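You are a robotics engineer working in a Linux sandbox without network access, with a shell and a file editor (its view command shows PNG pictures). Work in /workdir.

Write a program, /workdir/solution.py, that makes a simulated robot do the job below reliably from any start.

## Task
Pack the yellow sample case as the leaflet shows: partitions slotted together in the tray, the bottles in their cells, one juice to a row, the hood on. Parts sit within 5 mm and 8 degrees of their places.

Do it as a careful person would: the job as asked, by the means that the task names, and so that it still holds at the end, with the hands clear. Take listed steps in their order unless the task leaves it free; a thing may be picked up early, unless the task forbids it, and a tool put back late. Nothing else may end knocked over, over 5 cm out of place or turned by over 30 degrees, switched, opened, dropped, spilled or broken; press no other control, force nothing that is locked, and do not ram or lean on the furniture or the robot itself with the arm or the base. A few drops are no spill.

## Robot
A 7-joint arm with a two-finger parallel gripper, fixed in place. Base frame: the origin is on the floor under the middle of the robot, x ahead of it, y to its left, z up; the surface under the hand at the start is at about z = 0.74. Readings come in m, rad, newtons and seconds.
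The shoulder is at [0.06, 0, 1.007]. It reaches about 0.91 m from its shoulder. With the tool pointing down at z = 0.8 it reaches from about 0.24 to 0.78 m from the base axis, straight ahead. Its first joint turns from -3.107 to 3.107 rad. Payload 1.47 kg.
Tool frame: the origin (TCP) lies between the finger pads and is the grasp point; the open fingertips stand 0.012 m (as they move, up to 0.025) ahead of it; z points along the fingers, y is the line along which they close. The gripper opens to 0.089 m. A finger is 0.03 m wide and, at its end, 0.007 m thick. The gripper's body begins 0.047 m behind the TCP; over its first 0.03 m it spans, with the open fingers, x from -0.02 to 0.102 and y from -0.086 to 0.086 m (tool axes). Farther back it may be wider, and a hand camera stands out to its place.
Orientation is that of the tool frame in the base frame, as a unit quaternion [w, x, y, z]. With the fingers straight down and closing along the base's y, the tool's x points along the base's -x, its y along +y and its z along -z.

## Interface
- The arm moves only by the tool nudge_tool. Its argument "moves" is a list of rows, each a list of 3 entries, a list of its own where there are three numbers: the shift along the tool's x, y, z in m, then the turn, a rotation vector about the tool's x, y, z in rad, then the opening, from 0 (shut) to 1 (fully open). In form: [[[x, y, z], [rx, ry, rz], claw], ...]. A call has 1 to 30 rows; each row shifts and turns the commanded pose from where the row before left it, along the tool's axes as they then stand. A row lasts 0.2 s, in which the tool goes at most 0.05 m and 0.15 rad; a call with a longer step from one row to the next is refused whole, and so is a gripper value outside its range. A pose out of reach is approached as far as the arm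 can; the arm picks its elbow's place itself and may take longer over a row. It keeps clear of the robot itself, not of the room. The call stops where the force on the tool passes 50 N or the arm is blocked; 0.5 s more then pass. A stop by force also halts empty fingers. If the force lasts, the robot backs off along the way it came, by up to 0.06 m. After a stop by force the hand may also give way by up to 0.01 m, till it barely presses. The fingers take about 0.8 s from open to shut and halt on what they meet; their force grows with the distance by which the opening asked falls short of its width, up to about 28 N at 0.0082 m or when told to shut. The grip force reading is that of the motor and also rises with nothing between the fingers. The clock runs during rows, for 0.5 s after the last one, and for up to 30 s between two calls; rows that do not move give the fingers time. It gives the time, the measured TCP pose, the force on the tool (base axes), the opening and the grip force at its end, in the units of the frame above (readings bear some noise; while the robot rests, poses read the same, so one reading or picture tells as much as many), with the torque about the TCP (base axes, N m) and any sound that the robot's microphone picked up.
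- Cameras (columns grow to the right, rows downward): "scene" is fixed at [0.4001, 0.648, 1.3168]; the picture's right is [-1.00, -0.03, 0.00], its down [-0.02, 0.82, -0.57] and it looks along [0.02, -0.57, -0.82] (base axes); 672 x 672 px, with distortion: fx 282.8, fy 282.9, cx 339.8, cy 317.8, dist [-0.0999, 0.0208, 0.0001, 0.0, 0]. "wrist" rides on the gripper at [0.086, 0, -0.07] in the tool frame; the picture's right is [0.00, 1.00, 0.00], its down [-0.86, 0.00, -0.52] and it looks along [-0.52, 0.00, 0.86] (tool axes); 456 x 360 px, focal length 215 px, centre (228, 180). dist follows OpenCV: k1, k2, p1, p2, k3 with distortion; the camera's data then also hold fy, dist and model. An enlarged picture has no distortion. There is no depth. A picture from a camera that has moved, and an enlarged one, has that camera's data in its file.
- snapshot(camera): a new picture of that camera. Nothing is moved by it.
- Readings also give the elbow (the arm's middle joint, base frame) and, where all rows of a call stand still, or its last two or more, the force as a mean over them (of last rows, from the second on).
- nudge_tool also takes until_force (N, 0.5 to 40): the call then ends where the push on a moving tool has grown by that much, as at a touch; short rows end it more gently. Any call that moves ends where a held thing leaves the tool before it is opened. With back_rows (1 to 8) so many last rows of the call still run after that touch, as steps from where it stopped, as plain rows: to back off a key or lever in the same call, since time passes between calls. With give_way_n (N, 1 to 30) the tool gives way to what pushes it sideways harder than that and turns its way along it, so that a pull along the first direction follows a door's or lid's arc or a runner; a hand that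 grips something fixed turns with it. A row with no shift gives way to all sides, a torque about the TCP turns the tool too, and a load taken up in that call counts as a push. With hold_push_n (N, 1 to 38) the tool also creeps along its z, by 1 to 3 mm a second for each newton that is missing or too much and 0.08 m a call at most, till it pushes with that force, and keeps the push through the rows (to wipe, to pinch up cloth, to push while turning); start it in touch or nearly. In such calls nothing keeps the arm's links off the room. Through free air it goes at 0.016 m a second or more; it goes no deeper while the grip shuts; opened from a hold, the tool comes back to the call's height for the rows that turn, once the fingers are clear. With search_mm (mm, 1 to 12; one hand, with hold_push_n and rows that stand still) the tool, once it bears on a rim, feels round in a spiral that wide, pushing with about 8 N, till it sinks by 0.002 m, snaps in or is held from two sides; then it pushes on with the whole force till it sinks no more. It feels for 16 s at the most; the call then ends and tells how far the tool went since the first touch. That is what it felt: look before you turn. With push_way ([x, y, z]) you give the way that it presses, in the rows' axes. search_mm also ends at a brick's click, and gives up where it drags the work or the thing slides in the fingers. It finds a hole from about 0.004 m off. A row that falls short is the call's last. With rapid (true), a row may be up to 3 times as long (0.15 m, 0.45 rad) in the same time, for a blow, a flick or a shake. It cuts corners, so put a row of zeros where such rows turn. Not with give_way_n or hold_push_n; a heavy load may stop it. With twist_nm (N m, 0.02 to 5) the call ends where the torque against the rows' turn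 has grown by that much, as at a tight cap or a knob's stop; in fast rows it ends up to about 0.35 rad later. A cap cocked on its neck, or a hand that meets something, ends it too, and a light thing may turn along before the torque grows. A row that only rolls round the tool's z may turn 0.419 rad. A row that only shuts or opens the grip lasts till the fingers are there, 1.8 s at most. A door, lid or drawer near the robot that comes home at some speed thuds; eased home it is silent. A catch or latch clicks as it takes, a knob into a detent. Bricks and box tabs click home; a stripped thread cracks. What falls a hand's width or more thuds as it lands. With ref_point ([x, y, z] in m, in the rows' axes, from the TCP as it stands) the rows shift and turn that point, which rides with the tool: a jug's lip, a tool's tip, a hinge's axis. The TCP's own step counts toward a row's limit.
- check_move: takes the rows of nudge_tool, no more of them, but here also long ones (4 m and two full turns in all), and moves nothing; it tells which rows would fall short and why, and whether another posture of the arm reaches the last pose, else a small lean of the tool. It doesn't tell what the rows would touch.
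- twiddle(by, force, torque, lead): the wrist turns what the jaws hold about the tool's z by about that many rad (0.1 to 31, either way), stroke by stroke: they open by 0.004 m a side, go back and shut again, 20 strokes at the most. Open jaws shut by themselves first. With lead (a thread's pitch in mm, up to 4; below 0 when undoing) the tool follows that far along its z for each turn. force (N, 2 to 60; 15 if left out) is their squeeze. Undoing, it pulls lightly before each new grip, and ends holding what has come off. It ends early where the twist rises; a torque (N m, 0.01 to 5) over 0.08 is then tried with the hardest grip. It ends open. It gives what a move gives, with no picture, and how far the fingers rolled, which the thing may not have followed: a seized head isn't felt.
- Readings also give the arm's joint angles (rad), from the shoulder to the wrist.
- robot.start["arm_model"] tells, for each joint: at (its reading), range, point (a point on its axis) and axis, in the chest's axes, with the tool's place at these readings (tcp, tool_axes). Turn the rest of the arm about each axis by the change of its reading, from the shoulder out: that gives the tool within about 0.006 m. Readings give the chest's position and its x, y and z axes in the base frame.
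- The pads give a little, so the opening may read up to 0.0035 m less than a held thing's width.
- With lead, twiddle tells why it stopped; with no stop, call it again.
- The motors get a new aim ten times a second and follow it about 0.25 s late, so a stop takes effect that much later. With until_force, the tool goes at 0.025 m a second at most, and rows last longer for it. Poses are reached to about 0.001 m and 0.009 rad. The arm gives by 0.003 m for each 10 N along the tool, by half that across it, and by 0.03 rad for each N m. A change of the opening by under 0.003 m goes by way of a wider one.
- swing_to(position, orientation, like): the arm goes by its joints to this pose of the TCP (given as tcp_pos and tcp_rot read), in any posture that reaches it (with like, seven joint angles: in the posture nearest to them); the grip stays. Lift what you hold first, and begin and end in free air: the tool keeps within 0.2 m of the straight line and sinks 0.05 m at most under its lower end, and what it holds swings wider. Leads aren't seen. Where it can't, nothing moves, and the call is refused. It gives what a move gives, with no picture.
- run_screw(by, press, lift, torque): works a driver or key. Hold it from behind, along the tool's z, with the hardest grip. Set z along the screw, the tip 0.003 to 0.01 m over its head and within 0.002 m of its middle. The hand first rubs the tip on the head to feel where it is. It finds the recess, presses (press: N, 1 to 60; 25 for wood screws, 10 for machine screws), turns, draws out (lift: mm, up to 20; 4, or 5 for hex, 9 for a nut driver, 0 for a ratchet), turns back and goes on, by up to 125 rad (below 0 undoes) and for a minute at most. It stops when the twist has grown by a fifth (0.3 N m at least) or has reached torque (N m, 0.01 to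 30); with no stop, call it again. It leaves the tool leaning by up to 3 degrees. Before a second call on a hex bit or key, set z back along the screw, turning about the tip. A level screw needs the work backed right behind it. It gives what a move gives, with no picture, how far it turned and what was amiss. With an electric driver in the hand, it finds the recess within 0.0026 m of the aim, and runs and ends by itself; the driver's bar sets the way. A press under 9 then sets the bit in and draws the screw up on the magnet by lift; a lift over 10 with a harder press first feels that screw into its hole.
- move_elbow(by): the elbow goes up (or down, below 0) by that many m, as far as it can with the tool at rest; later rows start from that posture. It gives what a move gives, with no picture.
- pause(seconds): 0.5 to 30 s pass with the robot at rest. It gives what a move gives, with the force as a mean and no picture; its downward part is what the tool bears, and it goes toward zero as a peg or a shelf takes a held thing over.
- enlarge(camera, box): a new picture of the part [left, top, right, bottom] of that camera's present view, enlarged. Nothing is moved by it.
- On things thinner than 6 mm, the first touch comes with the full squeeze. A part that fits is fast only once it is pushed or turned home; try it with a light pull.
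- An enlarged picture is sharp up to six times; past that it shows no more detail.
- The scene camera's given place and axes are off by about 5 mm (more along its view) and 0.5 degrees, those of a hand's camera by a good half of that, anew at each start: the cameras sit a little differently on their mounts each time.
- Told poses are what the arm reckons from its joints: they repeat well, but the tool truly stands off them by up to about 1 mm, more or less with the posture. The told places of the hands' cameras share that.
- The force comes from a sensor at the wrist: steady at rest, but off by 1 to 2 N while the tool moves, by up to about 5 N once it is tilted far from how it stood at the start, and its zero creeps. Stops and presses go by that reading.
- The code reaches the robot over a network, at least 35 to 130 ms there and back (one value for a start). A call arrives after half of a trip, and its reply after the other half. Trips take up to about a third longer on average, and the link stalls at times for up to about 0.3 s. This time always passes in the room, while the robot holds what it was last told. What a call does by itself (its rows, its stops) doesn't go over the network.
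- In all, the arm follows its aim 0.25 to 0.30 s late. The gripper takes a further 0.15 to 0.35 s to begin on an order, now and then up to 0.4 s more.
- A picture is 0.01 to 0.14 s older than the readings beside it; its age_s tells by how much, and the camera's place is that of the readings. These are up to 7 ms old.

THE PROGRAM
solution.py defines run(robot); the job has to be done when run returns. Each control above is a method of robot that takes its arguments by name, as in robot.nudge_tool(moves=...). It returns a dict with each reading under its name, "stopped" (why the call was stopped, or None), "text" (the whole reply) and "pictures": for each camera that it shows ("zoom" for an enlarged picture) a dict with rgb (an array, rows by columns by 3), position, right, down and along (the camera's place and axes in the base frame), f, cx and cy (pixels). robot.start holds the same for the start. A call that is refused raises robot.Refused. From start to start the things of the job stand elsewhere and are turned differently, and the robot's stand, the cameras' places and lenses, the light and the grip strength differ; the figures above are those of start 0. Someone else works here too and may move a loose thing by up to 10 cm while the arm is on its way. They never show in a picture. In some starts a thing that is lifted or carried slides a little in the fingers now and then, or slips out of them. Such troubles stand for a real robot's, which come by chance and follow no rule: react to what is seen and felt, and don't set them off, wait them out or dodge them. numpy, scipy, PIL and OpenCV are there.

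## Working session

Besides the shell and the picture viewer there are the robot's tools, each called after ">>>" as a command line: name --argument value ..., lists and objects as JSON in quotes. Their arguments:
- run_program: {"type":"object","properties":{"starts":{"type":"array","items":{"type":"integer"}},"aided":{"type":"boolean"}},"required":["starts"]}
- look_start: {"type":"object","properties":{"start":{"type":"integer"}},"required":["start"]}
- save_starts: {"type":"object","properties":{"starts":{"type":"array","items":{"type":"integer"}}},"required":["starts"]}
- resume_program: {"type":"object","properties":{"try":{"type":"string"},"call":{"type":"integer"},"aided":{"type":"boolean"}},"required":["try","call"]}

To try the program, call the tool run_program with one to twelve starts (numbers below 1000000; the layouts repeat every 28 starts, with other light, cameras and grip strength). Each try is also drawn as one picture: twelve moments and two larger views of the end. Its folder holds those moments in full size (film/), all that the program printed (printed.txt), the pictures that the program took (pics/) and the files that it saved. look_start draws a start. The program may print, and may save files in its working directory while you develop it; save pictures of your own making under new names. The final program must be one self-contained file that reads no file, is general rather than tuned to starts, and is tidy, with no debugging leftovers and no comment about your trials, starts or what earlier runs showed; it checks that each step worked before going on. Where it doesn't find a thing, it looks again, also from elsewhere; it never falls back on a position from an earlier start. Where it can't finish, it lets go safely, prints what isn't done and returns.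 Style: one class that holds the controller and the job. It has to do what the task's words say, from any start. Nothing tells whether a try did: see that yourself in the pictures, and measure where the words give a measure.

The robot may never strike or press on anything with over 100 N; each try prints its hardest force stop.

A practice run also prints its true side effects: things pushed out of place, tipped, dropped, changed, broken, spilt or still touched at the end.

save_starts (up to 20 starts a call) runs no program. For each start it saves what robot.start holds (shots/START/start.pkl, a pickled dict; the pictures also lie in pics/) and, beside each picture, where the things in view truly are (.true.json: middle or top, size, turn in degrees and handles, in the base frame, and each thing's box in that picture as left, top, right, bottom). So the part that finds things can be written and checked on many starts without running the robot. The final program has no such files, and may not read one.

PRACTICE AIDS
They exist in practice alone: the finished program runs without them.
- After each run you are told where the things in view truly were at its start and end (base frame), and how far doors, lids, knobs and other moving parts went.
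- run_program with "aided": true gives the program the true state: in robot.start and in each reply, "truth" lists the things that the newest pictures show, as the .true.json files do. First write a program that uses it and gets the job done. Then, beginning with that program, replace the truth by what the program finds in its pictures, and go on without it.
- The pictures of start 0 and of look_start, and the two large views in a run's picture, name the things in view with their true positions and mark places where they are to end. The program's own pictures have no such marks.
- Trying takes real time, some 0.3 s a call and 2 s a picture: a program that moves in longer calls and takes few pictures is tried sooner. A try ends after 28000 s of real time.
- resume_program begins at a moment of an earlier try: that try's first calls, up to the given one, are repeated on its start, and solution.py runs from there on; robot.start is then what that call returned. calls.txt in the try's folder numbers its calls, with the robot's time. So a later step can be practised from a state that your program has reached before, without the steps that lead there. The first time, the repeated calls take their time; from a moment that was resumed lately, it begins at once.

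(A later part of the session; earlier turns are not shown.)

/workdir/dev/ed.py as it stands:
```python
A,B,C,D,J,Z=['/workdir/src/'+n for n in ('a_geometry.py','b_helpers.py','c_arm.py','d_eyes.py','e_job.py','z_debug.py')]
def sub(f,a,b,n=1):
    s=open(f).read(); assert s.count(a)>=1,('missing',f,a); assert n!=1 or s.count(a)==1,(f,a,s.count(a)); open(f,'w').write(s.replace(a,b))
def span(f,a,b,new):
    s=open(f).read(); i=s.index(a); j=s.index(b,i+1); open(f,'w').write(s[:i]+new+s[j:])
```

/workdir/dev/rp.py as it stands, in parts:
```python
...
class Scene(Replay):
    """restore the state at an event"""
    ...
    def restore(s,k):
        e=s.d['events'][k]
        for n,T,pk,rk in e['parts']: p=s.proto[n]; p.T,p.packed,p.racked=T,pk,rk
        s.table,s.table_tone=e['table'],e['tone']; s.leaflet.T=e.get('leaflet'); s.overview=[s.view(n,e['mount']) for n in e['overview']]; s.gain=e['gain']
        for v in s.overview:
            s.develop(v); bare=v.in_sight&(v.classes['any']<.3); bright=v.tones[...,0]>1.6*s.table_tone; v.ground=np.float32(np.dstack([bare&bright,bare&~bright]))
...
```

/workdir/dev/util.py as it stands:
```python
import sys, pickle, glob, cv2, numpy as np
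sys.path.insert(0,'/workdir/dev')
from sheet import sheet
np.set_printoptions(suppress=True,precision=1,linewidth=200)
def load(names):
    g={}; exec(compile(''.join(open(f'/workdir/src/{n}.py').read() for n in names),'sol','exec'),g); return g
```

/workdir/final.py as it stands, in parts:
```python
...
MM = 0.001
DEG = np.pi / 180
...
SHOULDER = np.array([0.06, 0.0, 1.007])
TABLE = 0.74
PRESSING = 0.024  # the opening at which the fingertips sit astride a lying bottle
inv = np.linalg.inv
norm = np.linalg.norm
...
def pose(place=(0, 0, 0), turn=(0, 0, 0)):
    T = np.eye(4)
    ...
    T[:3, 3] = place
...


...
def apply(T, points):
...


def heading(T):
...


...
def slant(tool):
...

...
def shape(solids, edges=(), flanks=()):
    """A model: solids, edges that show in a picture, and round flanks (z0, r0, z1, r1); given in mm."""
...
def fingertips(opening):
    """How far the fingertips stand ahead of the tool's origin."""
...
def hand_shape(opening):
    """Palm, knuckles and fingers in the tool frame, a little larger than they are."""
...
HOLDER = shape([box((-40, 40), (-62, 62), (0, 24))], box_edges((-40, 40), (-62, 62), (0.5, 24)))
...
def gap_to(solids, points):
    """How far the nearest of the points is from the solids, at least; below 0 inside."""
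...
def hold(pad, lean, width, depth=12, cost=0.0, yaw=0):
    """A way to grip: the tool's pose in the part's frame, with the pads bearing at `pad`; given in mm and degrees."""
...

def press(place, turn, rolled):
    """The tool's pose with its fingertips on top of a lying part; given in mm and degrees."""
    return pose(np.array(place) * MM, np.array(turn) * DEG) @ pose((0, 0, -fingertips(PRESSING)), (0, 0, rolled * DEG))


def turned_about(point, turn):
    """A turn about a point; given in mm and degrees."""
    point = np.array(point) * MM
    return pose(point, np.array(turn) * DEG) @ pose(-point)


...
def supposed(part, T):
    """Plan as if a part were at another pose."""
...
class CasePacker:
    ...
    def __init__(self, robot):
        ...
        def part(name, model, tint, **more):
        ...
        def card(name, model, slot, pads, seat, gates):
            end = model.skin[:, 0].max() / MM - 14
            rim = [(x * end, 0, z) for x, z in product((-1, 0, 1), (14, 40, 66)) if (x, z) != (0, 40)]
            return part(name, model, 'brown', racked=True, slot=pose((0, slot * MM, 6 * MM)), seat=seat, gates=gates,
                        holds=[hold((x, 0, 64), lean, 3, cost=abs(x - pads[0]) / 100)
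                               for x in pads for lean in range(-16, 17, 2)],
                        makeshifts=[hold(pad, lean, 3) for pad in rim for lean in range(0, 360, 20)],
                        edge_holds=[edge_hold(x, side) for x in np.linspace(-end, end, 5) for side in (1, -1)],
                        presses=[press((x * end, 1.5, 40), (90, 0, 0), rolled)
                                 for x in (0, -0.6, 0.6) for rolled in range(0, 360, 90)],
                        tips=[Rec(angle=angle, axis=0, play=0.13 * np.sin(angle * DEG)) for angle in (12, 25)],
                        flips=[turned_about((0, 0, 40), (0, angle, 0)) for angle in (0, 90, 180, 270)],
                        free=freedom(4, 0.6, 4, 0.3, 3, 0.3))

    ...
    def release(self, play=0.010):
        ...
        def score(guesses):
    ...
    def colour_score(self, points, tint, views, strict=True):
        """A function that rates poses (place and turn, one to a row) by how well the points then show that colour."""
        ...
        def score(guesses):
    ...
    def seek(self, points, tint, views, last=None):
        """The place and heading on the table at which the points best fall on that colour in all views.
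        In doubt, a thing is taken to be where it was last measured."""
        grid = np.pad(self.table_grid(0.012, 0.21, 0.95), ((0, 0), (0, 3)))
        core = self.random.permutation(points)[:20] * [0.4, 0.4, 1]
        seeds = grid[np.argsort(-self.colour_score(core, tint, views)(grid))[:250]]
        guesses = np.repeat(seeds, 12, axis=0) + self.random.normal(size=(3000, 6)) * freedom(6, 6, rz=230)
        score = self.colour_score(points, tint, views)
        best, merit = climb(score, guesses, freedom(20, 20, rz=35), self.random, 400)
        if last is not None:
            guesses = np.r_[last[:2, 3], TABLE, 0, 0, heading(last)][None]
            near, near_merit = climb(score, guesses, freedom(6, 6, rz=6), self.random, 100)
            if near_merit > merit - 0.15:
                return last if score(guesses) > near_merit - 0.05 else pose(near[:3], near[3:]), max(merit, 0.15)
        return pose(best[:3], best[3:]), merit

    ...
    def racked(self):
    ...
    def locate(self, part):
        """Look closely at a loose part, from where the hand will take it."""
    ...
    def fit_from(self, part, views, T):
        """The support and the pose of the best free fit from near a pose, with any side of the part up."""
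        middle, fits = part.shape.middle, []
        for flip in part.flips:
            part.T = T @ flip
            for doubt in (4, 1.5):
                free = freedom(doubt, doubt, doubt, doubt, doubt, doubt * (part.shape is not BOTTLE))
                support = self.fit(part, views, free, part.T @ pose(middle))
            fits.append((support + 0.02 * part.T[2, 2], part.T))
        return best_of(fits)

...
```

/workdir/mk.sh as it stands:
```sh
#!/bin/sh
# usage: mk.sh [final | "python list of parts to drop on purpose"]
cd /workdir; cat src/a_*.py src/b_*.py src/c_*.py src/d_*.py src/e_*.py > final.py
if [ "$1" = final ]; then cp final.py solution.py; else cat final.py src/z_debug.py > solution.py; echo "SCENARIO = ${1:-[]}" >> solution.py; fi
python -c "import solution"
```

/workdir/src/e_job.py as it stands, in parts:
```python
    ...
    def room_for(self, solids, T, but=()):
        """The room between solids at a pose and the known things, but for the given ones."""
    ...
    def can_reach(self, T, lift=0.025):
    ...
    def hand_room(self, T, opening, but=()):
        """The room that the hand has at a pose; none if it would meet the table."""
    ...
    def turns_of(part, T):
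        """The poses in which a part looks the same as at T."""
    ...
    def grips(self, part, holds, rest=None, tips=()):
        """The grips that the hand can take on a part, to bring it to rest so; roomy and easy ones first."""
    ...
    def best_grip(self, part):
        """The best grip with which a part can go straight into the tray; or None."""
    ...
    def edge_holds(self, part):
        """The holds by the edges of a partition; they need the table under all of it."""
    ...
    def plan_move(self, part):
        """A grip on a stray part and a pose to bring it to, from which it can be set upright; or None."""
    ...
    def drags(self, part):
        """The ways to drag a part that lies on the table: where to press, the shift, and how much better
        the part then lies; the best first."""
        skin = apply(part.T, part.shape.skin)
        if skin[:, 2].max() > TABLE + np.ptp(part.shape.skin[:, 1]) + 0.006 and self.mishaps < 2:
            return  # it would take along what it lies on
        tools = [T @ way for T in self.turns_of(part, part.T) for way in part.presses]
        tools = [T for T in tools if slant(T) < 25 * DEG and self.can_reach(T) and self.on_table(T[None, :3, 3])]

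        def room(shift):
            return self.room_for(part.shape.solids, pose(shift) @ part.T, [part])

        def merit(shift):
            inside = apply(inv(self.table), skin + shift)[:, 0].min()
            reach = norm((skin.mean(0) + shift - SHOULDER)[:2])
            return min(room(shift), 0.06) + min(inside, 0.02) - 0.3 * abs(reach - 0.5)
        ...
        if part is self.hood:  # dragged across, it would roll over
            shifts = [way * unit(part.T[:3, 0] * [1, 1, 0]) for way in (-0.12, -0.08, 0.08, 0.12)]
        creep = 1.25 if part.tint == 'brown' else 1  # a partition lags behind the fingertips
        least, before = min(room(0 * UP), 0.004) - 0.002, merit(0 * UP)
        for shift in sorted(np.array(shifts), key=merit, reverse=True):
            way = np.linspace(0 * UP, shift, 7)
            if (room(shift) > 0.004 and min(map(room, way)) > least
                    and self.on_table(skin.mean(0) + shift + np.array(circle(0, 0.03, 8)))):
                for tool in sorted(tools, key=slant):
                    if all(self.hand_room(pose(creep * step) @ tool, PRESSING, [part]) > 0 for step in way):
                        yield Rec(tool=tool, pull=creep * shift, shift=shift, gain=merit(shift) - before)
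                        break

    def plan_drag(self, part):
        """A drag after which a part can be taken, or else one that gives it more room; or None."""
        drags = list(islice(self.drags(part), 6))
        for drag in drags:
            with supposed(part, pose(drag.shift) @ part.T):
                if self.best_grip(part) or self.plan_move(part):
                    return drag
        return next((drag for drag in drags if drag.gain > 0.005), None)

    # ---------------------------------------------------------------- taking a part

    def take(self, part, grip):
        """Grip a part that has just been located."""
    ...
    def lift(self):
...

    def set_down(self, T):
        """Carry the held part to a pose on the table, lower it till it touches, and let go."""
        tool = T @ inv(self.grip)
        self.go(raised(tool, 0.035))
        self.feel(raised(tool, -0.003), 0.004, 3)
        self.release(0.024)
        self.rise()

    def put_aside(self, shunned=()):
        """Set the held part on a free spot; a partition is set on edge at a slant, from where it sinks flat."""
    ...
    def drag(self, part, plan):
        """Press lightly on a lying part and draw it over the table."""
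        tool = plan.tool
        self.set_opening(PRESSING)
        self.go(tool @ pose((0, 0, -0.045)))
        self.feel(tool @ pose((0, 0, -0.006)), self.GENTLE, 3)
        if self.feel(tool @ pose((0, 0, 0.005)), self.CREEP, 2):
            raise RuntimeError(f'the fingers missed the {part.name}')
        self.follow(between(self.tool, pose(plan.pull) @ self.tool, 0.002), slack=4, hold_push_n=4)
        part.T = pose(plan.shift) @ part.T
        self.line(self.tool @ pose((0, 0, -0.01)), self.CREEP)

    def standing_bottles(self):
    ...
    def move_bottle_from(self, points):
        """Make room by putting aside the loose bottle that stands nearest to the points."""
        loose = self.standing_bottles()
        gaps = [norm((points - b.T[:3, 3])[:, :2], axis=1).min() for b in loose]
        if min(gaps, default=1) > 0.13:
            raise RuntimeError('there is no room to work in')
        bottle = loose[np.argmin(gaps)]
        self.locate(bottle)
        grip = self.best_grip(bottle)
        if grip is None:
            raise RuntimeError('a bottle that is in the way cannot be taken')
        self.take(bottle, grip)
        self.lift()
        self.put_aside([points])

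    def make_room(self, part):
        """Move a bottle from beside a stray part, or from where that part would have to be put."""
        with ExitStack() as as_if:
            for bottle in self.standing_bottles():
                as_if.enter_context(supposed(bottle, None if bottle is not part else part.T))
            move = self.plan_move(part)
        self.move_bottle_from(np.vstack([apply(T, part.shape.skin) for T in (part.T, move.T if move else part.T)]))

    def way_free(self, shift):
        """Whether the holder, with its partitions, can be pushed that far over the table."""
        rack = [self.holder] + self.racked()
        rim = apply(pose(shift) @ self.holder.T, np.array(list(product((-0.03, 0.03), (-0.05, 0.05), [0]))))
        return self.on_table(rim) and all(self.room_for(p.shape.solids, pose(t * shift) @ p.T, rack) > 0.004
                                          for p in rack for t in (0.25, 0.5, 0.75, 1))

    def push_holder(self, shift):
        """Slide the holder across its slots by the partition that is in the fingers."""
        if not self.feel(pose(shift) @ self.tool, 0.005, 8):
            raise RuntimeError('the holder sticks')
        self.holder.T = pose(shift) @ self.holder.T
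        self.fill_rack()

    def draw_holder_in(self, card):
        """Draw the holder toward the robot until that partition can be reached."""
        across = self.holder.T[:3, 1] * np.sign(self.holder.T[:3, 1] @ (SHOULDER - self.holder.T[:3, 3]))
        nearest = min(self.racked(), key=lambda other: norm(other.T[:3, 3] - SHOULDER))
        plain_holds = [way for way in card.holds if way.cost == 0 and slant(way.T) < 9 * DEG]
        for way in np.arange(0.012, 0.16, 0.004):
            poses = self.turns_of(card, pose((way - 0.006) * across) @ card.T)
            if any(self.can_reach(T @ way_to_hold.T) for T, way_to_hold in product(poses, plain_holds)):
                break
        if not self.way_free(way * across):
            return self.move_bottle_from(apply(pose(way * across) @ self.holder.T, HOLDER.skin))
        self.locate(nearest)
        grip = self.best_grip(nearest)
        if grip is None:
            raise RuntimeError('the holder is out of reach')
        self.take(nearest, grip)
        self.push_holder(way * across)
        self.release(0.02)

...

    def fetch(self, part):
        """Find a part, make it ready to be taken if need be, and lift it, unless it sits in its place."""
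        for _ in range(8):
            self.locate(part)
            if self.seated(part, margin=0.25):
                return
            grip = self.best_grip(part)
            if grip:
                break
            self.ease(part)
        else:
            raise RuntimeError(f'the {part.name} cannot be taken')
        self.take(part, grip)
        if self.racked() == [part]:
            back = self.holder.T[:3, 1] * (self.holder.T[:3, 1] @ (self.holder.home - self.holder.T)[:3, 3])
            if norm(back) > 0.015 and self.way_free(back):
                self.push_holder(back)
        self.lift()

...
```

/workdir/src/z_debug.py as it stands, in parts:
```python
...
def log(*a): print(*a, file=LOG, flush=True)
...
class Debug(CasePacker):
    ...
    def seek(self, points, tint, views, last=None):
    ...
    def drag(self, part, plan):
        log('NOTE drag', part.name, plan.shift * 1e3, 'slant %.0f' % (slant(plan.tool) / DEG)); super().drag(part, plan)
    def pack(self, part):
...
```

View /tmp/s.png

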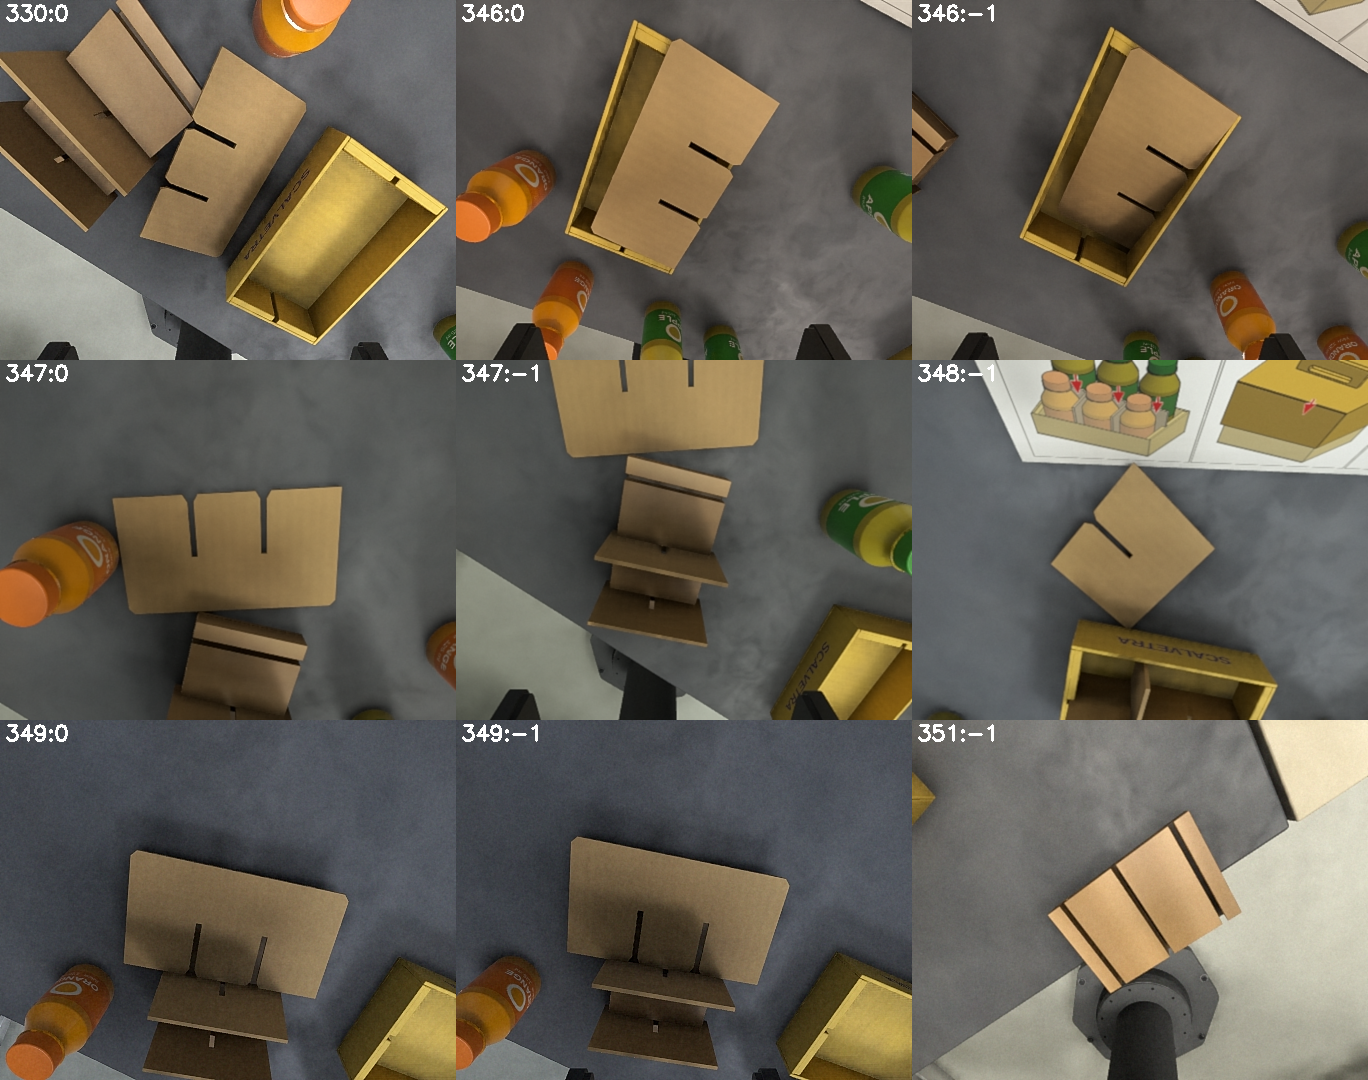

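```bash
cd /workdir; grep -A1 "^SURVEY" runs/049_start351/log.txt | grep -v "^--" | cut -c1-175 | tail -14; grep "^  f.*short partition 2" runs/049_start351/log.txt | tail -6 | cut -c1-90; grep -B3 -A6 "test drop short" runs/049_start350/log.txt | cut -c1-200; grep -A8 "stray e3" runs/049_start349/log.txt | cut -c1-220
```

```text
SURVEY e5 [46, 47, 48, 49, 50, 51] y90 y85 y76 b81 g61 g26 g54 g18 g52 g0 o82 o20 o61 o20 o57 o20 S0 table 399 45.3
   tray [348, 611, 765] t0 h-28; holde [58, 669, 752] t0 h-58; short None; orang [258, 489, 796] t0 h-23; orang [180, 575, 796] t0 h31; orang [242, 770, 796] t0 h12; apple [16
SURVEY e6 [52, 53, 54, 55, 56, 57] y90 y91 y72 b79 g63 g21 g54 g17 g54 g0 o88 o33 o88 o18 o71 o22 S30 table 398 45.2
   tray [348, 611, 765] t0 h-28; holde [57, 672, 752] t0 h-61; short [408, 785, 790] t108 h144; orang [262, 484, 796] t0 h-16; orang [181, 580, 796] t0 h-142; orang [242, 772,
SURVEY e8 [61, 62, 63, 64, 65, 66] y87 y92 y76 b70 g58 g27 g57 g0 g55 g0 o89 o36 o76 o13 o61 o22 S35 table 398 45.2
   tray [350, 611, 765] t0 h-29; holde [57, 672, 752] t0 h-61; short [403, 780, 801] t78 h43; orang [256, 488, 796] t0 h11; orang [183, 578, 796] t0 h139; orang [242, 769, 796
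SURVEY e10 [70, 71, 72, 73, 74, 75] y88 y84 y71 b81 g66 g24 g55 g10 g55 g0 o83 o22 o78 o22 o61 o23 S0 table 400 45.1
   tray [349, 611, 765] t0 h-29; holde [57, 672, 752] t0 h-61; short None; orang [262, 490, 796] t0 h-53; orang [182, 578, 796] t0 h169; orang [242, 770, 796] t0 h-138; apple 
SURVEY e11 [76, 77, 78, 79, 80, 81] y84 y90 y79 b73 g60 g18 g57 g17 g55 g0 o83 o36 o58 o16 o42 o2 S-5 table 398 45.3
   tray [349, 611, 765] t0 h-29; holde [57, 672, 752] t0 h-61; short None; orang [258, 491, 796] t0 h104; orang [181, 572, 796] t0 h-141; orang [242, 770, 796] t0 h-69; apple 
SURVEY e12 [82, 83, 84, 85, 86, 87] y89 y91 y72 b81 g62 g27 g58 g21 g55 g0 o84 o33 o83 o22 o60 o21 S10 table 398 45.0
   tray [349, 611, 765] t0 h-29; holde [57, 672, 752] t0 h-61; short [59, 665, 786] t117 h43; orang [262, 489, 796] t0 h85; orang [179, 580, 796] t0 h170; orang [242, 770, 796
SURVEY e22 [103, 104, 105, 106, 107, 108] y89 y90 y70 b64 g63 g27 g54 g0 g48 g0 o88 o27 o73 o27 o68 o25 S36 table 398 45.3
   tray [347, 616, 765] t0 h-28; holde [501, 105, 752] t0 h-121; short [405, 781, 797] t126 h75; orang [259, 490, 796] t0 h25; orang [179, 578, 796] t0 h172; orang [242, 769, 
  f36 t477 short partition 2  [67, 68, 69] 0.42 d [ 0. -0.  0.] [-0.  0. -0.] ERR [ 39.6 -
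  f37 t585 short partition 2  [88, 89, 90] 1.00 d [17.5 13.2 92.9] [  -2.9 -164.2  -22.8] 
  f38 t645 short partition 2  [91, 92, 93] 0.93 d [ 1.   2.6 78.3] [   0.4 -179.6   -1.5] 
  f39 t700 short partition 2  [94, 95, 96] 0.95 d [-6.3 -0.6 12.5] [-1.5 -2.8  0.5] ERR [ 
  f40 t753 short partition 2  [97, 98, 99] 0.94 d [ 3.3  1.7 -5.9] [2.7 0.5 0. ] ERR [ 153
  f41 t811 short partition 2  [100, 101, 102] 0.93 d [-0.3 -0.3  0.2] [ 0.   0.2 -0.1] ERR
  f32 t244 short partition 2  [41, 42] 0.18 d [-5.4 -0.3 -0. ] [-0.3  0.  -0.2] ERR [ -5.4 -94.5  -0.5] yaw -0.6 tilt 0.3/3
  f33 t244 short partition 2  [41, 42] 0.77 d [-0.  -0.2  0. ] [-2.5 -0.1  0. ] ERR [ 0.3 -0.1 -0. ] yaw -0.4 tilt 2.5/3
   grasp short partition 2 slant 0 roll 0.30 stretch 0.448 w 2.7 F 22.1 z 822.4 [0.1 0.2 0.2] q [-0.5  0.4  0.5  2.  -0.3  0.8 -0.1]
NOTE test drop short partition 2 [ 367.4  406.7 1044.6]
TROUBLE t258 test drop ['put_in']
SURVEY e3 [43, 44, 45, 46, 47, 48] y97 y86 y71 b66 g56 g0 g53 g0 g50 g0 o93 o14 o92 o8 o88 o8 S8 table 299 0.4
   tray [467, 131, 765] t0 h-171; holde [423, 424, 752] t0 h-105; short None; orang [500, 290, 796] t0 h-37; orang [349, 237, 796] t0 h-94; orang [617, 34, 796] t0 h174; apple [363, 33, 796] t0 h129; 
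PACK short partition 2 t282
TROUBLE t282 the short partition 2 or the tray was not found ['fetch', 'locate']
SURVEY e4 [49, 50, 51, 52, 53, 54] y90 y85 y74 b84 g59 g0 g51 g0 g49 g0 o95 o29 o95 o9 o89 o11 S2 table 300 0.4
NOTE stray e3 long partition [209, 686, 766] t89 h-23 ERR [ 0.6  1.3 -0.9] yaw 0.0 tilt 89.2/90 f27
NOTE ease e4 long partition t177
TROUBLE t194 the arm fell short of a pose ['fetch', 'ease', 'ease', 'take', 'go', 'line', 'follow']
SURVEY e5 [25, 26, 27, 28, 29, 30] y87 y87 y91 b94 g60 g0 g60 g11 g59 g0 o96 o38 o93 o32 o88 o7 S48 table 449 45.4
   tray [373, 545, 765] t0 h-34; holde [193, 648, 752] t0 h-23; long  [175, 685, 797] t94 h-51; orang [359, 343, 796] t0 h158; orang [284, 478, 796] t0 h-171; orang [81, 657, 796] t0 h65; apple [494, 589, 796] t0 h66; ap
PACK long partition t222
  f28 t249 long partition  [31, 32, 33] 0.83 d [-22.3 -28.3 -20.7] [  5.4  24.5 -46.2] ERR [-0.6  1.4 -1. ] yaw 0.0 tilt 89.1/90
NOTE stray e6 long partition [209, 687, 766] t89 h-23 ERR [-0.6  1.4 -1. ] yaw 0.0 tilt 89.1/90 f28
NOTE ease e7 long partition t249
--
NOTE stray e30 long partition [211, 692, 766] t90 h157 ERR [ 0.1 -1.2 -1.5] yaw 0.0 tilt 90.0/90 f49
NOTE ease e31 long partition t961
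  f50 t974 orange bottle 3  [89] 0.87 d [0.8 0.8 0. ] [-0. -0. -0.] ERR [ 1.3 -0.6 -0. ] yaw 0.0 tilt 0.3/0
   grasp orange bottle 3 slant 0 roll -0.40 stretch 0.585 w 27.6 F 24.9 z 855.6 [-0.1 -0.8 -0.3] q [-0.3  0.8  0.4  1.3 -0.3  1.1  0.6]
NOTE set_down orange bottle 3 [ 79.2 652.4 740. ] tilt 0 slant 0
   t997 ['stopped in row 10: the force on the tool changed b'] [ 79.5 652.8 855.7] [ 0.  -0.4  0. ]
  f51 t1022 long partition  [90, 91, 92] 0.95 d [-0.   0.5  0.1] [ 0.3  0.1 -0.2] ERR [ 0.1 -0.9 -1.3] yaw 0.0 tilt 89.7/90
NOTE stray e32 long partition [211, 692, 766] t90 h157 ERR [ 0.1 -0.9 -1.3] yaw 0.0 tilt 89.7/90 f51
NOTE ease e33 long partition t1022
  f52 t1037 orange bottle 3  [93] 0.84 d [0.9 1.  0. ] [0. 0. 0.] ERR [ 1.  -0.6  0.2] yaw 0.0 tilt 0.2/0
   grasp orange bottle 3 slant 0 roll 0.39 stretch 0.585 w 27.6 F 24.2 z 854.5 [-0.5 -0.6 -0.2] q [-0.3  0.8  0.5  1.3 -0.4  1.2 -0.2]
NOTE set_down orange bottle 3 [ 79.2 652.4 740. ] tilt 0 slant 0
   t1059 ['stopped in row 10: the force on the tool changed b'] [ 78.7 653.  854.5] [-0.4 -0.4  0.2]
  f53 t1086 long partition  [94, 95, 96] 0.92 d [ 0.1 -0.7  0. ] [   0.    -0.3 -179.9] ERR [-0.2  1.5 -1.3] yaw 0.0 tilt 89.9/90
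NOTE stray e34 long partition [211, 692, 766] t90 h-23 ERR [-0.2  1.5 -1.3] yaw 0.0 tilt 89.9/90 f53
NOTE ease e35 long partition t1086
  f54 t1103 orange bottle 3  [97] 0.89 d [0.3 0.6 0. ] [0. 0. 0.] ERR [ 0.9 -0.1  0.2] yaw 0.0 tilt 0.2/0
   grasp orange bottle 3 slant 0 roll 0.79 stretch 0.585 w 27.6 F 24.9 z 854.7 [-0.1 -0.8  0.1] q [-0.4  0.9  0.7  1.3 -0.6  1.2 -0.5]
NOTE set_down orange bottle 3 [ 79.2 652.4 740. ] tilt 0 slant 0
   t1128 ['stopped in row 10: the force on the tool changed b'] [ 79.6 653.2 854.6] [-0.1 -0.3 -0.2]
  f55 t1155 long partition  [98, 99, 100] 0.94 d [ 0.2 -0.2 -0.2] [-0.8 -0.   0. ] ERR [ 0.   1.8 -1.5] yaw 0.0 tilt 89.1/90
NOTE stray e36 long partition [212, 692, 767] t89 h-23 ERR [ 0.   1.8 -1.5] yaw 0.0 tilt 89.1/90 f55
NOTE ease e37 long partition t1155
  f56 t1171 orange bottle 3  [101] 0.85 d [0.7 0.9 0. ] [-0.  0.  0.] ERR [ 0.9 -0.2  0.4] yaw 0.0 tilt 0.3/0
   grasp orange bottle 3 slant 0 roll 0.39 stretch 0.587 w 27.6 F 24.7 z 855.5 [-0.1 -0.7 -0.3] q [-0.4  0.9  0.7  1.3 -0.5  1.2 -0.1]
NOTE set_down orange bottle 3 [ 79.2 652.4 740. ] tilt 0 slant 0
   t1192 ['stopped in row 10: the force on the tool changed b'] [ 79.2 653.2 855.4] [ 0.  -0.4  0.3]
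  f57 t1222 long partition  [102, 103, 104] 0.93 d [-0.2 -0.   0.1] [ 0.4 -0.  -0.2] ERR [-0.2  1.5 -1.4] yaw 0.0 tilt 89.5/90
NOTE stray e38 long partition [211, 692, 766] t90 h-23 ERR [-0.2  1.5 -1.4] yaw 0.0 tilt 89.5/90 f57
NOTE ease e39 long partition t1222
  f58 t1236 orange bottle 3  [105] 0.86 d [0.9 1.3 0. ] [-0.  0.  0.] ERR [ 2.1 -0.2  1.5] yaw 0.0 tilt 0.1/0
   grasp orange bottle 3 slant 0 roll -0.78 stretch 0.587 w 27.6 F 24.5 z 856.3 [-0.2 -0.5 -0.3] q [-0.3  0.8  0.5  1.3 -0.4  1.2  1. ]
NOTE set_down orange bottle 3 [ 79.2 652.4 740. ] tilt 0 slant 0
   t1259 ['stopped in row 10: the force on the tool changed b'] [ 78.7 653.1 856. ] [-0.5 -0.4  0.4]
  f59 t1284 long partition  [106, 107, 108] 0.94 d [-0.   0.1 -0.1] [-0.1  0.1  0.1] ERR [-0.1  1.6 -1.5] yaw 0.0 tilt 89.5/90
NOTE stray e40 long partition [211, 692, 767] t89 h-23 ERR [-0.1  1.6 -1.5] yaw 0.0 tilt 89.5/90 f59
NOTE ease e41 long partition t1284
```

```bash
cd /workdir && export OMP_NUM_THREADS=1 && cp -r src old/src_v2f && PYTHONPATH=dev python - <<'E'
from ed import *
span(B,"def press(place, turn, rolled):","def turned_about",'''def press(place, turn, rolled, lean=0):
    """The tool's pose with its fingertips on top of a lying part; given in mm and degrees."""
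    return (pose(np.array(place) * MM, np.array(turn) * DEG) @ pose(turn=(0, 0, rolled * DEG))
            @ pose(turn=(0, lean * DEG, 0)) @ pose((0.014 * np.sign(lean), 0, -fingertips(PRESSING))))


''')
sub(C,'''                        presses=[press((x * end, 1.5, 40), (90, 0, 0), rolled)
                                 for x in (0, -0.6, 0.6) for rolled in range(0, 360, 90)],''','''                        presses=[press((x * end, 1.5, 40), (90, 0, 0), rolled, lean)
                                 for lean, x, rolled in product((0, 25), (0, -0.6, 0.6), range(0, 360, 45))],''')
sub(D,'''            fits.append((support + 0.02 * part.T[2, 2], part.T))
''','''            if self.holder.T is not None and gap_to(HOLDER.solids, apply(inv(self.holder.T) @ part.T, middle[None])) < 0:
                support = 0  # the holder's top looks like a short partition
            fits.append((support + 0.02 * part.T[2, 2], part.T))
''')
sub(J,"slant(T) < 25 * DEG and self.can_reach(T) and self.on_table","slant(T) < 35 * DEG and self.can_reach(T) and self.on_table")
sub(J,"for tool in sorted(tools, key=slant):","for tool in sorted(tools, key=lambda T: slant(T) // 0.2):")
sub(J,'''                    if all(self.hand_room(pose(creep * step) @ tool, PRESSING, [part]) > 0 for step in way):''',
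'''                    stations = [pose(creep * step) @ tool for step in way[::-2]]
                    if all(self.can_reach(T) and self.hand_room(T, PRESSING, [part]) > 0 for T in stations):''')
sub(J,'''    # ---------------------------------------------------------------- taking a part
''','''    def plan_easing(self, part):
        """What makes a stray part easier to take: a grip, with or without a pose to bring it to, or a drag; or None."""
        move = self.plan_move(part)
        grip = move.grip if move else next(self.grips(part, part.makeshifts + self.edge_holds(part)), None)
        drag = None if grip and grip.room > 0.002 else self.plan_drag(part)
        return drag or move or (Rec(grip=grip, T=None) if grip and grip.hold.width < 0.01 else None)

    # ---------------------------------------------------------------- taking a part
''')
sub(J,"yield Rec(tool=tool, pull=creep * shift, shift=shift, gain=merit(shift) - before)","yield Rec(grip=None, tool=tool, pull=creep * shift, T=pose(shift) @ part.T,\n                                  gain=merit(shift) - before)")
sub(J,"with supposed(part, pose(drag.shift) @ part.T):","with supposed(part, drag.T):")
sub(J,"part.T = pose(plan.shift) @ part.T","part.T = plan.T")
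sub(J,"""        \"\"\"The ways to drag a part that lies on the table: where to press, the shift, and how much better
        the part then lies; the best first.\"\"\"""","""        \"\"\"The ways to drag a part that lies on the table: where to press, how far to pull, where the part
        then lies and how much better that is; the best first.\"\"\"""")
span(J,"    def make_room(self, part):","    def way_free(",'''    def make_room(self, part):
        """Move a bottle from where the hand or a stray part would have to go, or else the holder from beside it."""
        with ExitStack() as as_if:
            for bottle in self.standing_bottles():
                as_if.enter_context(supposed(bottle, None if bottle is not part else part.T))
            grip = self.best_grip(part)
            plan = Rec(grip=grip, T=None) if grip else self.plan_easing(part)
        skin = apply(part.T, part.shape.skin)
        if plan:
            hand_skin = apply(plan.grip.tool if plan.grip else plan.tool, hand_shape(PRESSING).skin)
            there = [] if plan.T is None else [apply(plan.T, part.shape.skin)]
            return self.move_bottle_from(np.vstack([skin, hand_skin] + there))
        if not self.racked() or gap_to(HOLDER.solids, apply(inv(self.holder.T), skin)) > 0.03:
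            raise RuntimeError(f'there is no way to get at the {part.name}')
        self.slide_holder(-0.04 * self.across_holder(skin.mean(0)), but=[part])

    def across_holder(self, place):
        """The direction across the holder's slots that leads toward a place."""
        return self.holder.T[:3, 1] * np.sign(self.holder.T[:3, 1] @ (place - self.holder.T[:3, 3]))

''')
sub(J,'''    def way_free(self, shift):''','''    def way_free(self, shift, but=()):''')
sub(J,'''all(self.room_for(p.shape.solids, pose(t * shift) @ p.T, rack) > 0.004
''','''all(self.room_for(p.shape.solids, pose(t * shift) @ p.T, [*rack, *but]) > 0.004
''')
span(J,"    def draw_holder_in(self, card):","    def fetch(self, part):",'''    def slide_holder(self, shift, but=()):
        """Take the holder by its nearest partition and slide it, or else first clear its way."""
        if not self.way_free(shift, but):
            return self.move_bottle_from(apply(pose(shift) @ self.holder.T, HOLDER.skin))
        nearest = min(self.racked(), key=lambda card: norm(card.T[:3, 3] - SHOULDER))
        self.locate(nearest)
        grip = self.best_grip(nearest)
        if grip is None:
            raise RuntimeError('the holder cannot be taken')
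        self.take(nearest, grip)
        self.push_holder(shift)
        self.release(0.02)

    def draw_holder_in(self, card):
        """Draw the holder toward the robot until that partition can be reached."""
        across = self.across_holder(SHOULDER)
        plain_holds = [way for way in card.holds if way.cost == 0 and slant(way.T) < 9 * DEG]
        for way in np.arange(0.012, 0.16, 0.004):
            poses = self.turns_of(card, pose((way - 0.006) * across) @ card.T)
            if any(self.can_reach(T @ way_to_hold.T) for T, way_to_hold in product(poses, plain_holds)):
                break
        self.slide_holder(way * across)

    def ease(self, part):
        """Do one thing that makes a part easier to take."""
        if part.racked:
            return self.draw_holder_in(part)
        plan = self.plan_easing(part)
        if plan is None:
            return self.make_room(part)
        if plan.grip is None:
            return self.drag(part, plan)
        self.take(part, plan.grip)
        self.lift()
        if plan.T is None:
            return self.put_aside()
        self.set_down(plan.T)

''')
sub(J,"if min(gaps, default=1) > 0.13:","if min(gaps, default=1) > 0.11:")
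sub(Z,"plan.shift * 1e3","plan.pull * 1e3")
sub(Z,"    def set_down(self, T):","""    def slide_holder(self, shift, but=()):
        log('NOTE slide_holder', shift * 1e3); super().slide_holder(shift, but)
    def set_down(self, T):""")
E
./mk.sh; cat dev/t17.py; cat dev/rp.py | head -40
```

```text
# replay all 'ease' events: what would be planned now
from rp import *
np.set_printoptions(precision=1,suppress=True,linewidth=200)
class S(Scene):
    def joints_allow(s,T): return True
for run in sys.argv[1].split(','):
  for d in sorted(glob.glob(f'/workdir/runs/{run}*')):
    try: r=S(d.split('/')[-1])
    except Exception: continue
    for k,e in enumerate(r.d['events']):
        if e['kind']!='ease': continue
        p=r.restore(k)
        if p.racked or r.leaflet.T is None: continue
        t=time.time(); move=r.plan_move(p)
        grip=move.grip if move else next(r.grips(p,p.makeshifts+r.edge_holds(p)),None)
        if grip and grip.room>.002: continue
        t1=time.time(); g=r.plan_drag(p); old=next((x for x in r.drags(p) if x.gain>.005),None)
        print(d[-12:],k,p.name,'move' if move else '-','%.1f %.1fs'%(t1-t,time.time()-t1),g and (g.shift*1e3,round(g.gain,3)),'| old',old and old.shift*1e3,flush=True)
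import sys,time; sys.path.insert(0,'/workdir/dev'); sys.path.insert(0,'/workdir')
from util import *
from final import *
import final
NAMES = {'tray': 'shelf tray', 'hood': 'case hood', 'holder': 'partition holder', 'orange bottle': 'orange juice bottle', 'apple bottle': 'apple juice bottle'}
class Replay(CasePacker):
    def __init__(s,run):
        super().__init__(Rec(start=dict(tcp_rot=[1,0,0,0],tcp_pos=[0,0,0],grip_width=0,ft_force=[0,0,0])))
        s.d=pickle.load(open(glob.glob(f'/workdir/runs/{run}*/dbg.pkl')[0],'rb')); s.proto={p.name:p for p in [s.tray,s.holder]+s.steps}
    def known(s): return s.others
    def view(s,n,mount=None):
        p=dict(s.d['pics'][n]); p['rgb']=cv2.imdecode(p['rgb'],1); s.tool=p['T']; s.held=None; s.width=p['w']; s.gain=p['gain']; s.mount=p['mount'] if mount is None else mount
        v=s.view_of(p); v.truth=p['truth']; return v
    def mk(s,name,T): return Rec(**{**vars(s.proto.get(name) or s.proto[name+' 1']),'T':T.copy()})
    def setup(s,k):
        f=s.d['fits'][k]; V=[s.view(n,f['mount']) for n in f['views']]; s.others=[s.mk(*o) for o in f['others']]; return f,s.mk(f['name'],f['T0']),V
    def err(s,part,v):
        c=[t for t in v.truth if t['name']==NAMES.get(part.name.rstrip(' 123'),part.name.rstrip(' 123'))]
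        if not c: return None
        mid=apply(part.T,np.array([0,0,c[0]['size'][2]/2])); t=min(c,key=lambda t:norm(t['centre']-mid))
        return np.r_[part.T[:3,:3].T@(mid-t['centre'])*1e3,0 if part.shape is BOTTLE else (heading(part.T)/DEG-t['yaw']+90)%180-90,tilt(part.T)/DEG-t['tilt']]
    def draw(s,v,parts,k=2):
        im=cv2.resize(v.rgb.astype('u1'),None,fx=k,fy=k,interpolation=cv2.INTER_CUBIC)
        for p,col in zip(parts,((0,255,255),(255,0,255),(255,255,255))*4):
            pts,_,_=s.edge_points(p,v)
            for u in pixels(v,apply(inv(v.camera)@p.T,pts)): cv2.circle(im,tuple((((u+.5)*k-.5)*8).astype(int).tolist()),10,col,-1,cv2.LINE_AA,3)
        return im
if __name__=='__main__':
    r=Replay(sys.argv[1]); ims=[]; L=[]
    for a in sys.argv[2:]:
        if a[0]=='p': ims.append(cv2.resize(r.view(int(a[1:])).rgb.astype('u1'),None,fx=2,fy=2)); L.append(a); continue
        f,p,V=r.setup(int(a)); p.T=f['T']; ims+=[r.draw(v,[p]) for v in V]; L+=[a]*len(V)
    sheet(ims,'/tmp/s.png',2 if len(ims)<5 else 3,w=800 if len(ims)<5 else 600,labels=L)
class Scene(Replay):
    """restore the state at an event"""
    known=CasePacker.known
    def restore(s,k):
        e=s.d['events'][k]
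        for n,T,pk,rk in e['parts']: p=s.proto[n]; p.T,p.packed,p.racked=T,pk,rk
        s.table,s.table_tone=e['table'],e['tone']; s.leaflet.T=e.get('leaflet'); s.overview=[s.view(n,e['mount']) for n in e['overview']]; s.gain=e['gain']
```

```bash
cd /workdir/dev && export OMP_NUM_THREADS=1 && cat > t17.py <<'E'
# replay 'ease' events (RUN_startN:k,k ...): what would be planned now
from rp import *
np.set_printoptions(precision=0,suppress=True,linewidth=200)
class S(Scene):
    def joints_allow(s,T): return True
    def move_bottle_from(s,pts): print('   move bottle',min(norm((pts-b.T[:3,3])[:,:2],axis=1).min() for b in s.standing_bottles()).round(3))
    def slide_holder(s,shift,but=()): print('   slide',shift*1e3,s.way_free(shift,but))
for a in sys.argv[1:]:
    run,ks=a.split(':'); r=S(run); ev=[k for k,e in enumerate(r.d['events']) if e['kind']=='ease']
    for k in ks.split(','):
      for r.mishaps in (0,2):
        p=r.restore(ev[int(k)])
        if p.racked: continue
        t=time.time(); g=r.plan_easing(p)
        print(run[-3:],k,r.mishaps,p.name,apply(p.T,p.shape.middle)*1e3,'%.1fs'%(time.time()-t),g and ('grip w%.0f room %.0f'%(g.grip.hold.width*1e3,g.grip.room*1e3) if g.grip else ('drag',g.pull*1e3,round(slant(g.tool)/DEG))),flush=True)
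        if g is None:
            try: r.make_room(p)
            except RuntimeError as e: print('   ',e)
E
python t17.py 049_start330:0,-1 046_start330:0 049_start346:0 049_start347:0,-1 049_start348:0,-1 049_start349:1,2
```

```text
330 0 0 long partition [123. 654. 756.] 0.1s None
   slide [-35.  20.  -0.] True
330 0 2 long partition [123. 654. 756.] 0.3s None
   slide [-35.  20.  -0.] True
330 -1 0 long partition [123. 654. 756.] 0.1s None
   slide [-40.   5.  -0.] True
330 -1 2 long partition [123. 654. 756.] 0.3s None
   slide [-40.   5.  -0.] True
330 0 0 long partition [114. 672. 761.] 0.1s None
   slide [-33. -23.  -0.] True
330 0 2 long partition [114. 672. 761.] 0.3s None
   slide [-33. -23.  -0.] True
346 0 0 long partition [584. 255. 770.] 0.3s None
   move bottle 0.004
346 0 2 long partition [584. 255. 770.] 0.5s None
   move bottle 0.004
347 0 0 long partition [132. 732. 742.] 0.5s ('drag', array([53., 53.,  0.]), 25)
347 0 2 long partition [132. 732. 742.] 0.5s ('drag', array([53., 53.,  0.]), 25)
347 -1 0 long partition [132. 645. 763.] 0.1s grip w80 room 1
347 -1 2 long partition [132. 645. 763.] 0.3s grip w80 room 1
348 0 0 short partition 2 [396. 513. 751.] 0.0s None
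    there is no way to get at the short partition 2
348 0 2 short partition 2 [396. 513. 751.] 0.2s None
    there is no way to get at the short partition 2
348 -1 0 short partition 2 [387. 517. 747.] 0.0s None
    there is no way to get at the short partition 2
348 -1 2 short partition 2 [387. 517. 747.] 0.3s None
    there is no way to get at the short partition 2
349 1 0 long partition [209. 686. 766.] 0.1s grip w80 room -1
349 1 2 long partition [209. 686. 766.] 1.5s grip w80 room -1
349 2 0 long partition [209. 687. 766.] 0.1s grip w80 room -0
349 2 2 long partition [209. 687. 766.] 1.5s grip w80 room -0
```

```bash
cd /workdir && grep -A1 "^SURVEY" runs/049_start330/log.txt | grep -v "^--" | cut -c1-130 | sed 's/\[[0-9, ]*\] y/y/'; grep "^  f.*holder" runs/049_start330/log.txt | cut -c1-130; grep "NOTE stray" runs/049_start330/log.txt | cut -c1-120
```

```text
SURVEY e0 y95 y88 y93 b66 g58 g0 g58 g0 g57 g15 o81 o32 o79 o32 o72 o31 table 398 45.8
   tray [202, 590, 765] t0 h-127; holde [47, 707, 752] t0 h125; orang [448, 483, 796] t0 h47; orang [377, 614, 796] t0 h-128; oran
SURVEY e1 y92 y90 y92 b83 g59 g17 g58 g0 g56 g13 o81 o32 o80 o32 o75 o32 table 398 45.4
   tray [205, 588, 765] t0 h-126; holde [49, 705, 752] t0 h-58; orang [448, 485, 796] t0 h-157; orang [378, 615, 796] t0 h-154; or
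SURVEY e2 y91 y88 y89 b98 g61 g15 g59 g13 g55 g14 o88 o45 o83 o34 o76 o34 S49 table 398 45.5
   tray [204, 587, 765] t0 h-126; holde [67, 696, 752] t0 h-120; long  [124, 653, 764] t65 h57; orang [449, 486, 796] t0 h-121; or
SURVEY e5 y86 y88 y93 b90 g61 g0 g59 g22 g58 g16 o81 o69 o74 o69 o21 o69 S37 table 398 45.5
   tray [205, 586, 765] t0 h-127; holde [77, 693, 752] t0 h-127; long  [100, 608, 811] t158 h-46; orang [324, 248, 761] t90 h-140;
SURVEY e8 y92 y85 y93 b95 g58 g14 g58 g13 g55 g14 o84 o65 o77 o65 o22 o65 S52 table 398 45.4
   tray [205, 586, 765] t0 h-127; holde [89, 671, 752] t0 h-98; long  [127, 709, 782] t142 h-25; orang [325, 248, 761] t90 h-140; 
SURVEY e11 y90 y83 y87 b93 g62 g0 g60 g11 g57 g19 o81 o68 o75 o68 o22 o68 S31 table 398 45.6
   tray [205, 586, 765] t0 h-126; holde [85, 680, 752] t0 h-97; long  [15, 677, 821] t103 h-9; orang [325, 249, 761] t90 h-140; or
SURVEY e13 y91 y86 y92 b92 g60 g13 g59 g15 g55 g15 o80 o61 o72 o62 o20 o62 S40 table 398 45.4
   tray [205, 586, 765] t0 h-127; holde [85, 680, 752] t0 h-97; long  [38, 703, 802] t87 h145; orang [324, 248, 761] t90 h-140; or
SURVEY e15 y94 y86 y93 b94 g59 g12 g58 g0 g57 g12 o79 o54 o74 o54 o14 o54 S38 table 397 45.2
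   tray [205, 586, 765] t0 h-127; holde [85, 680, 752] t0 h-97; long  [98, 642, 805] t141 h-78; orang [324, 249, 761] t90 h-139; o
SURVEY e18 y91 y90 y91 b97 g59 g0 g58 g10 g56 g0 o79 o55 o77 o56 o14 o56 S59 table 397 45.1
   tray [205, 586, 765] t0 h-127; holde [88, 687, 752] t0 h-96; long  [104, 611, 818] t97 h24; orang [326, 249, 761] t90 h-141; or
  f6 t60 holder  [10, 11] 0.84 d [-2.9 -1.   0. ] [ 0.   0.  -2.7] ERR [0.8 1.3 0. ] yaw 0.3 tilt 0.0/0
  f13 t102 holder  [18, 19] 0.87 d [-0.1 -0.6  0. ] [ 0.   0.  -0.1] ERR [-0.9 -1.9  0. ] yaw 0.3 tilt 0.0/0
NOTE stray e3 long partition [123, 654, 756] t69 h-124 ERR [1.2 0.5 1.5] yaw 0.0 tilt 68.7/70 f20
NOTE stray e6 long partition [123, 654, 756] t69 h-123 ERR [1.2 0.4 1.5] yaw 0.0 tilt 68.5/70 f22
NOTE stray e9 long partition [123, 654, 755] t69 h-124 ERR [ 1.1 -0.4  1.2] yaw 0.0 tilt 69.2/70 f23
NOTE stray e12 long partition [15, 677, 821] t103 h-9 ERR [ 27.   86.1 -94.1] yaw 0.0 tilt 103.1/70 f24
NOTE stray e14 long partition [38, 703, 802] t87 h145 ERR [  19.1 -107.3   19.4] yaw 0.0 tilt 86.9/70 f25
NOTE stray e16 long partition [123, 654, 756] t69 h-124 ERR [1.3 0.1 1.3] yaw 0.0 tilt 68.8/70 f26
```

```bash
cd /workdir/dev && export OMP_NUM_THREADS=1 && tail -8 rp.py && cat > t18.py <<'E'
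# merit of the holder at its true pose against the best one, in surveys after the first
from rp import *
for run in sys.argv[1].split(','):
  for d in sorted(glob.glob(f'/workdir/runs/{run}*')):
    r=Scene(d.split('/')[-1]); out=[]
    for k in [k for k,e in enumerate(r.d['events']) if e['kind']=='survey'][1:4]:
        r.restore(k); V=r.overview
        t=[t for v in V for t in v.truth if t['name']=='partition holder']
        if not t: continue
        t=t[0]; pts=np.vstack([HOLDER.skin]+[apply(c.slot,c.shape.skin) for c in r.racked()])
        sc=r.colour_score(pts,'brown',V); g=np.array([[*t['centre'][:2],TABLE,0,0,t['yaw']*DEG+a] for a in (0,np.pi)])
        T,m=r.seek(pts,'brown',V); out.append('%d:%.0f/%.0f(%.0fmm %.0fdeg)'%(len(r.racked()),sc(g).max()*100,m*100,norm(T[:2,3]-t['centre'][:2])*1e3,(heading(T)/DEG-t['yaw']+90)%180-90))
    print(d[-12:],*out,flush=True)
E
python t18.py 049,046_start330
```

```text
    known=CasePacker.known
    def restore(s,k):
        e=s.d['events'][k]
        for n,T,pk,rk in e['parts']: p=s.proto[n]; p.T,p.packed,p.racked=T,pk,rk
        s.table,s.table_tone=e['table'],e['tone']; s.leaflet.T=e.get('leaflet'); s.overview=[s.view(n,e['mount']) for n in e['overview']]; s.gain=e['gain']
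        for v in s.overview:
            s.develop(v); bare=v.in_sight&(v.classes['any']<.3); bright=v.tones[...,0]>1.6*s.table_tone; v.ground=np.float32(np.dstack([bare&bright,bare&~bright]))
        s.tool=e['tool']; s.e=e; return s.proto.get(e['part'])
049_start330 3:76/76(5mm -1deg) 2:73/97(16mm -62deg)
049_start338 2:62/74(3mm 2deg)
049_start340 2:65/81(5mm 0deg) 0:68/77(4mm -0deg) 0:75/85(3mm 0deg)
049_start341 2:75/78(1mm -1deg) 0:79/78(2mm -1deg) 0:83/84(2mm -1deg)
049_start345 2:65/64(4mm 0deg) 0:70/77(5mm -2deg) 0:80/87(4mm -0deg)
049_start346 2:78/82(2mm 0deg) 2:68/82(5mm 3deg) 2:75/75(4mm 3deg)
049_start347 2:77/86(71mm 23deg) 2:67/87(62mm 22deg) 2:71/80(71mm 19deg)
049_start348 2:69/66(3mm -2deg) 2:68/79(4mm -1deg) 0:69/71(2mm 2deg)
049_start349 2:93/92(6mm -4deg) 2:89/93(33mm 73deg) 2:95/96(3mm -2deg)
049_start350 2:72/77(4mm 2deg) 0:72/68(1mm 0deg) 0:79/77(1mm 0deg)
049_start351 2:72/76(3mm 6deg) 0:72/72(3mm 1deg) 0:75/76(3mm 0deg)
049_start352 2:90/90(6mm 1deg) 0:79/76(2mm -2deg)
046_start330 2:78/92(47mm 41deg) 2:67/95(21mm -47deg) 2:75/93(32mm -77deg)
```

```bash
cd /workdir && export OMP_NUM_THREADS=1 && PYTHONPATH=dev python - <<'E'
from ed import *
sub(D,"if near_merit > merit - 0.15:","if near_merit > merit - 0.3:")
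sub(D,"return last if score(guesses) > near_merit - 0.05 else","return last if score(guesses) > near_merit - 0.17 else")
E
./mk.sh
```

```text
(no output)
```

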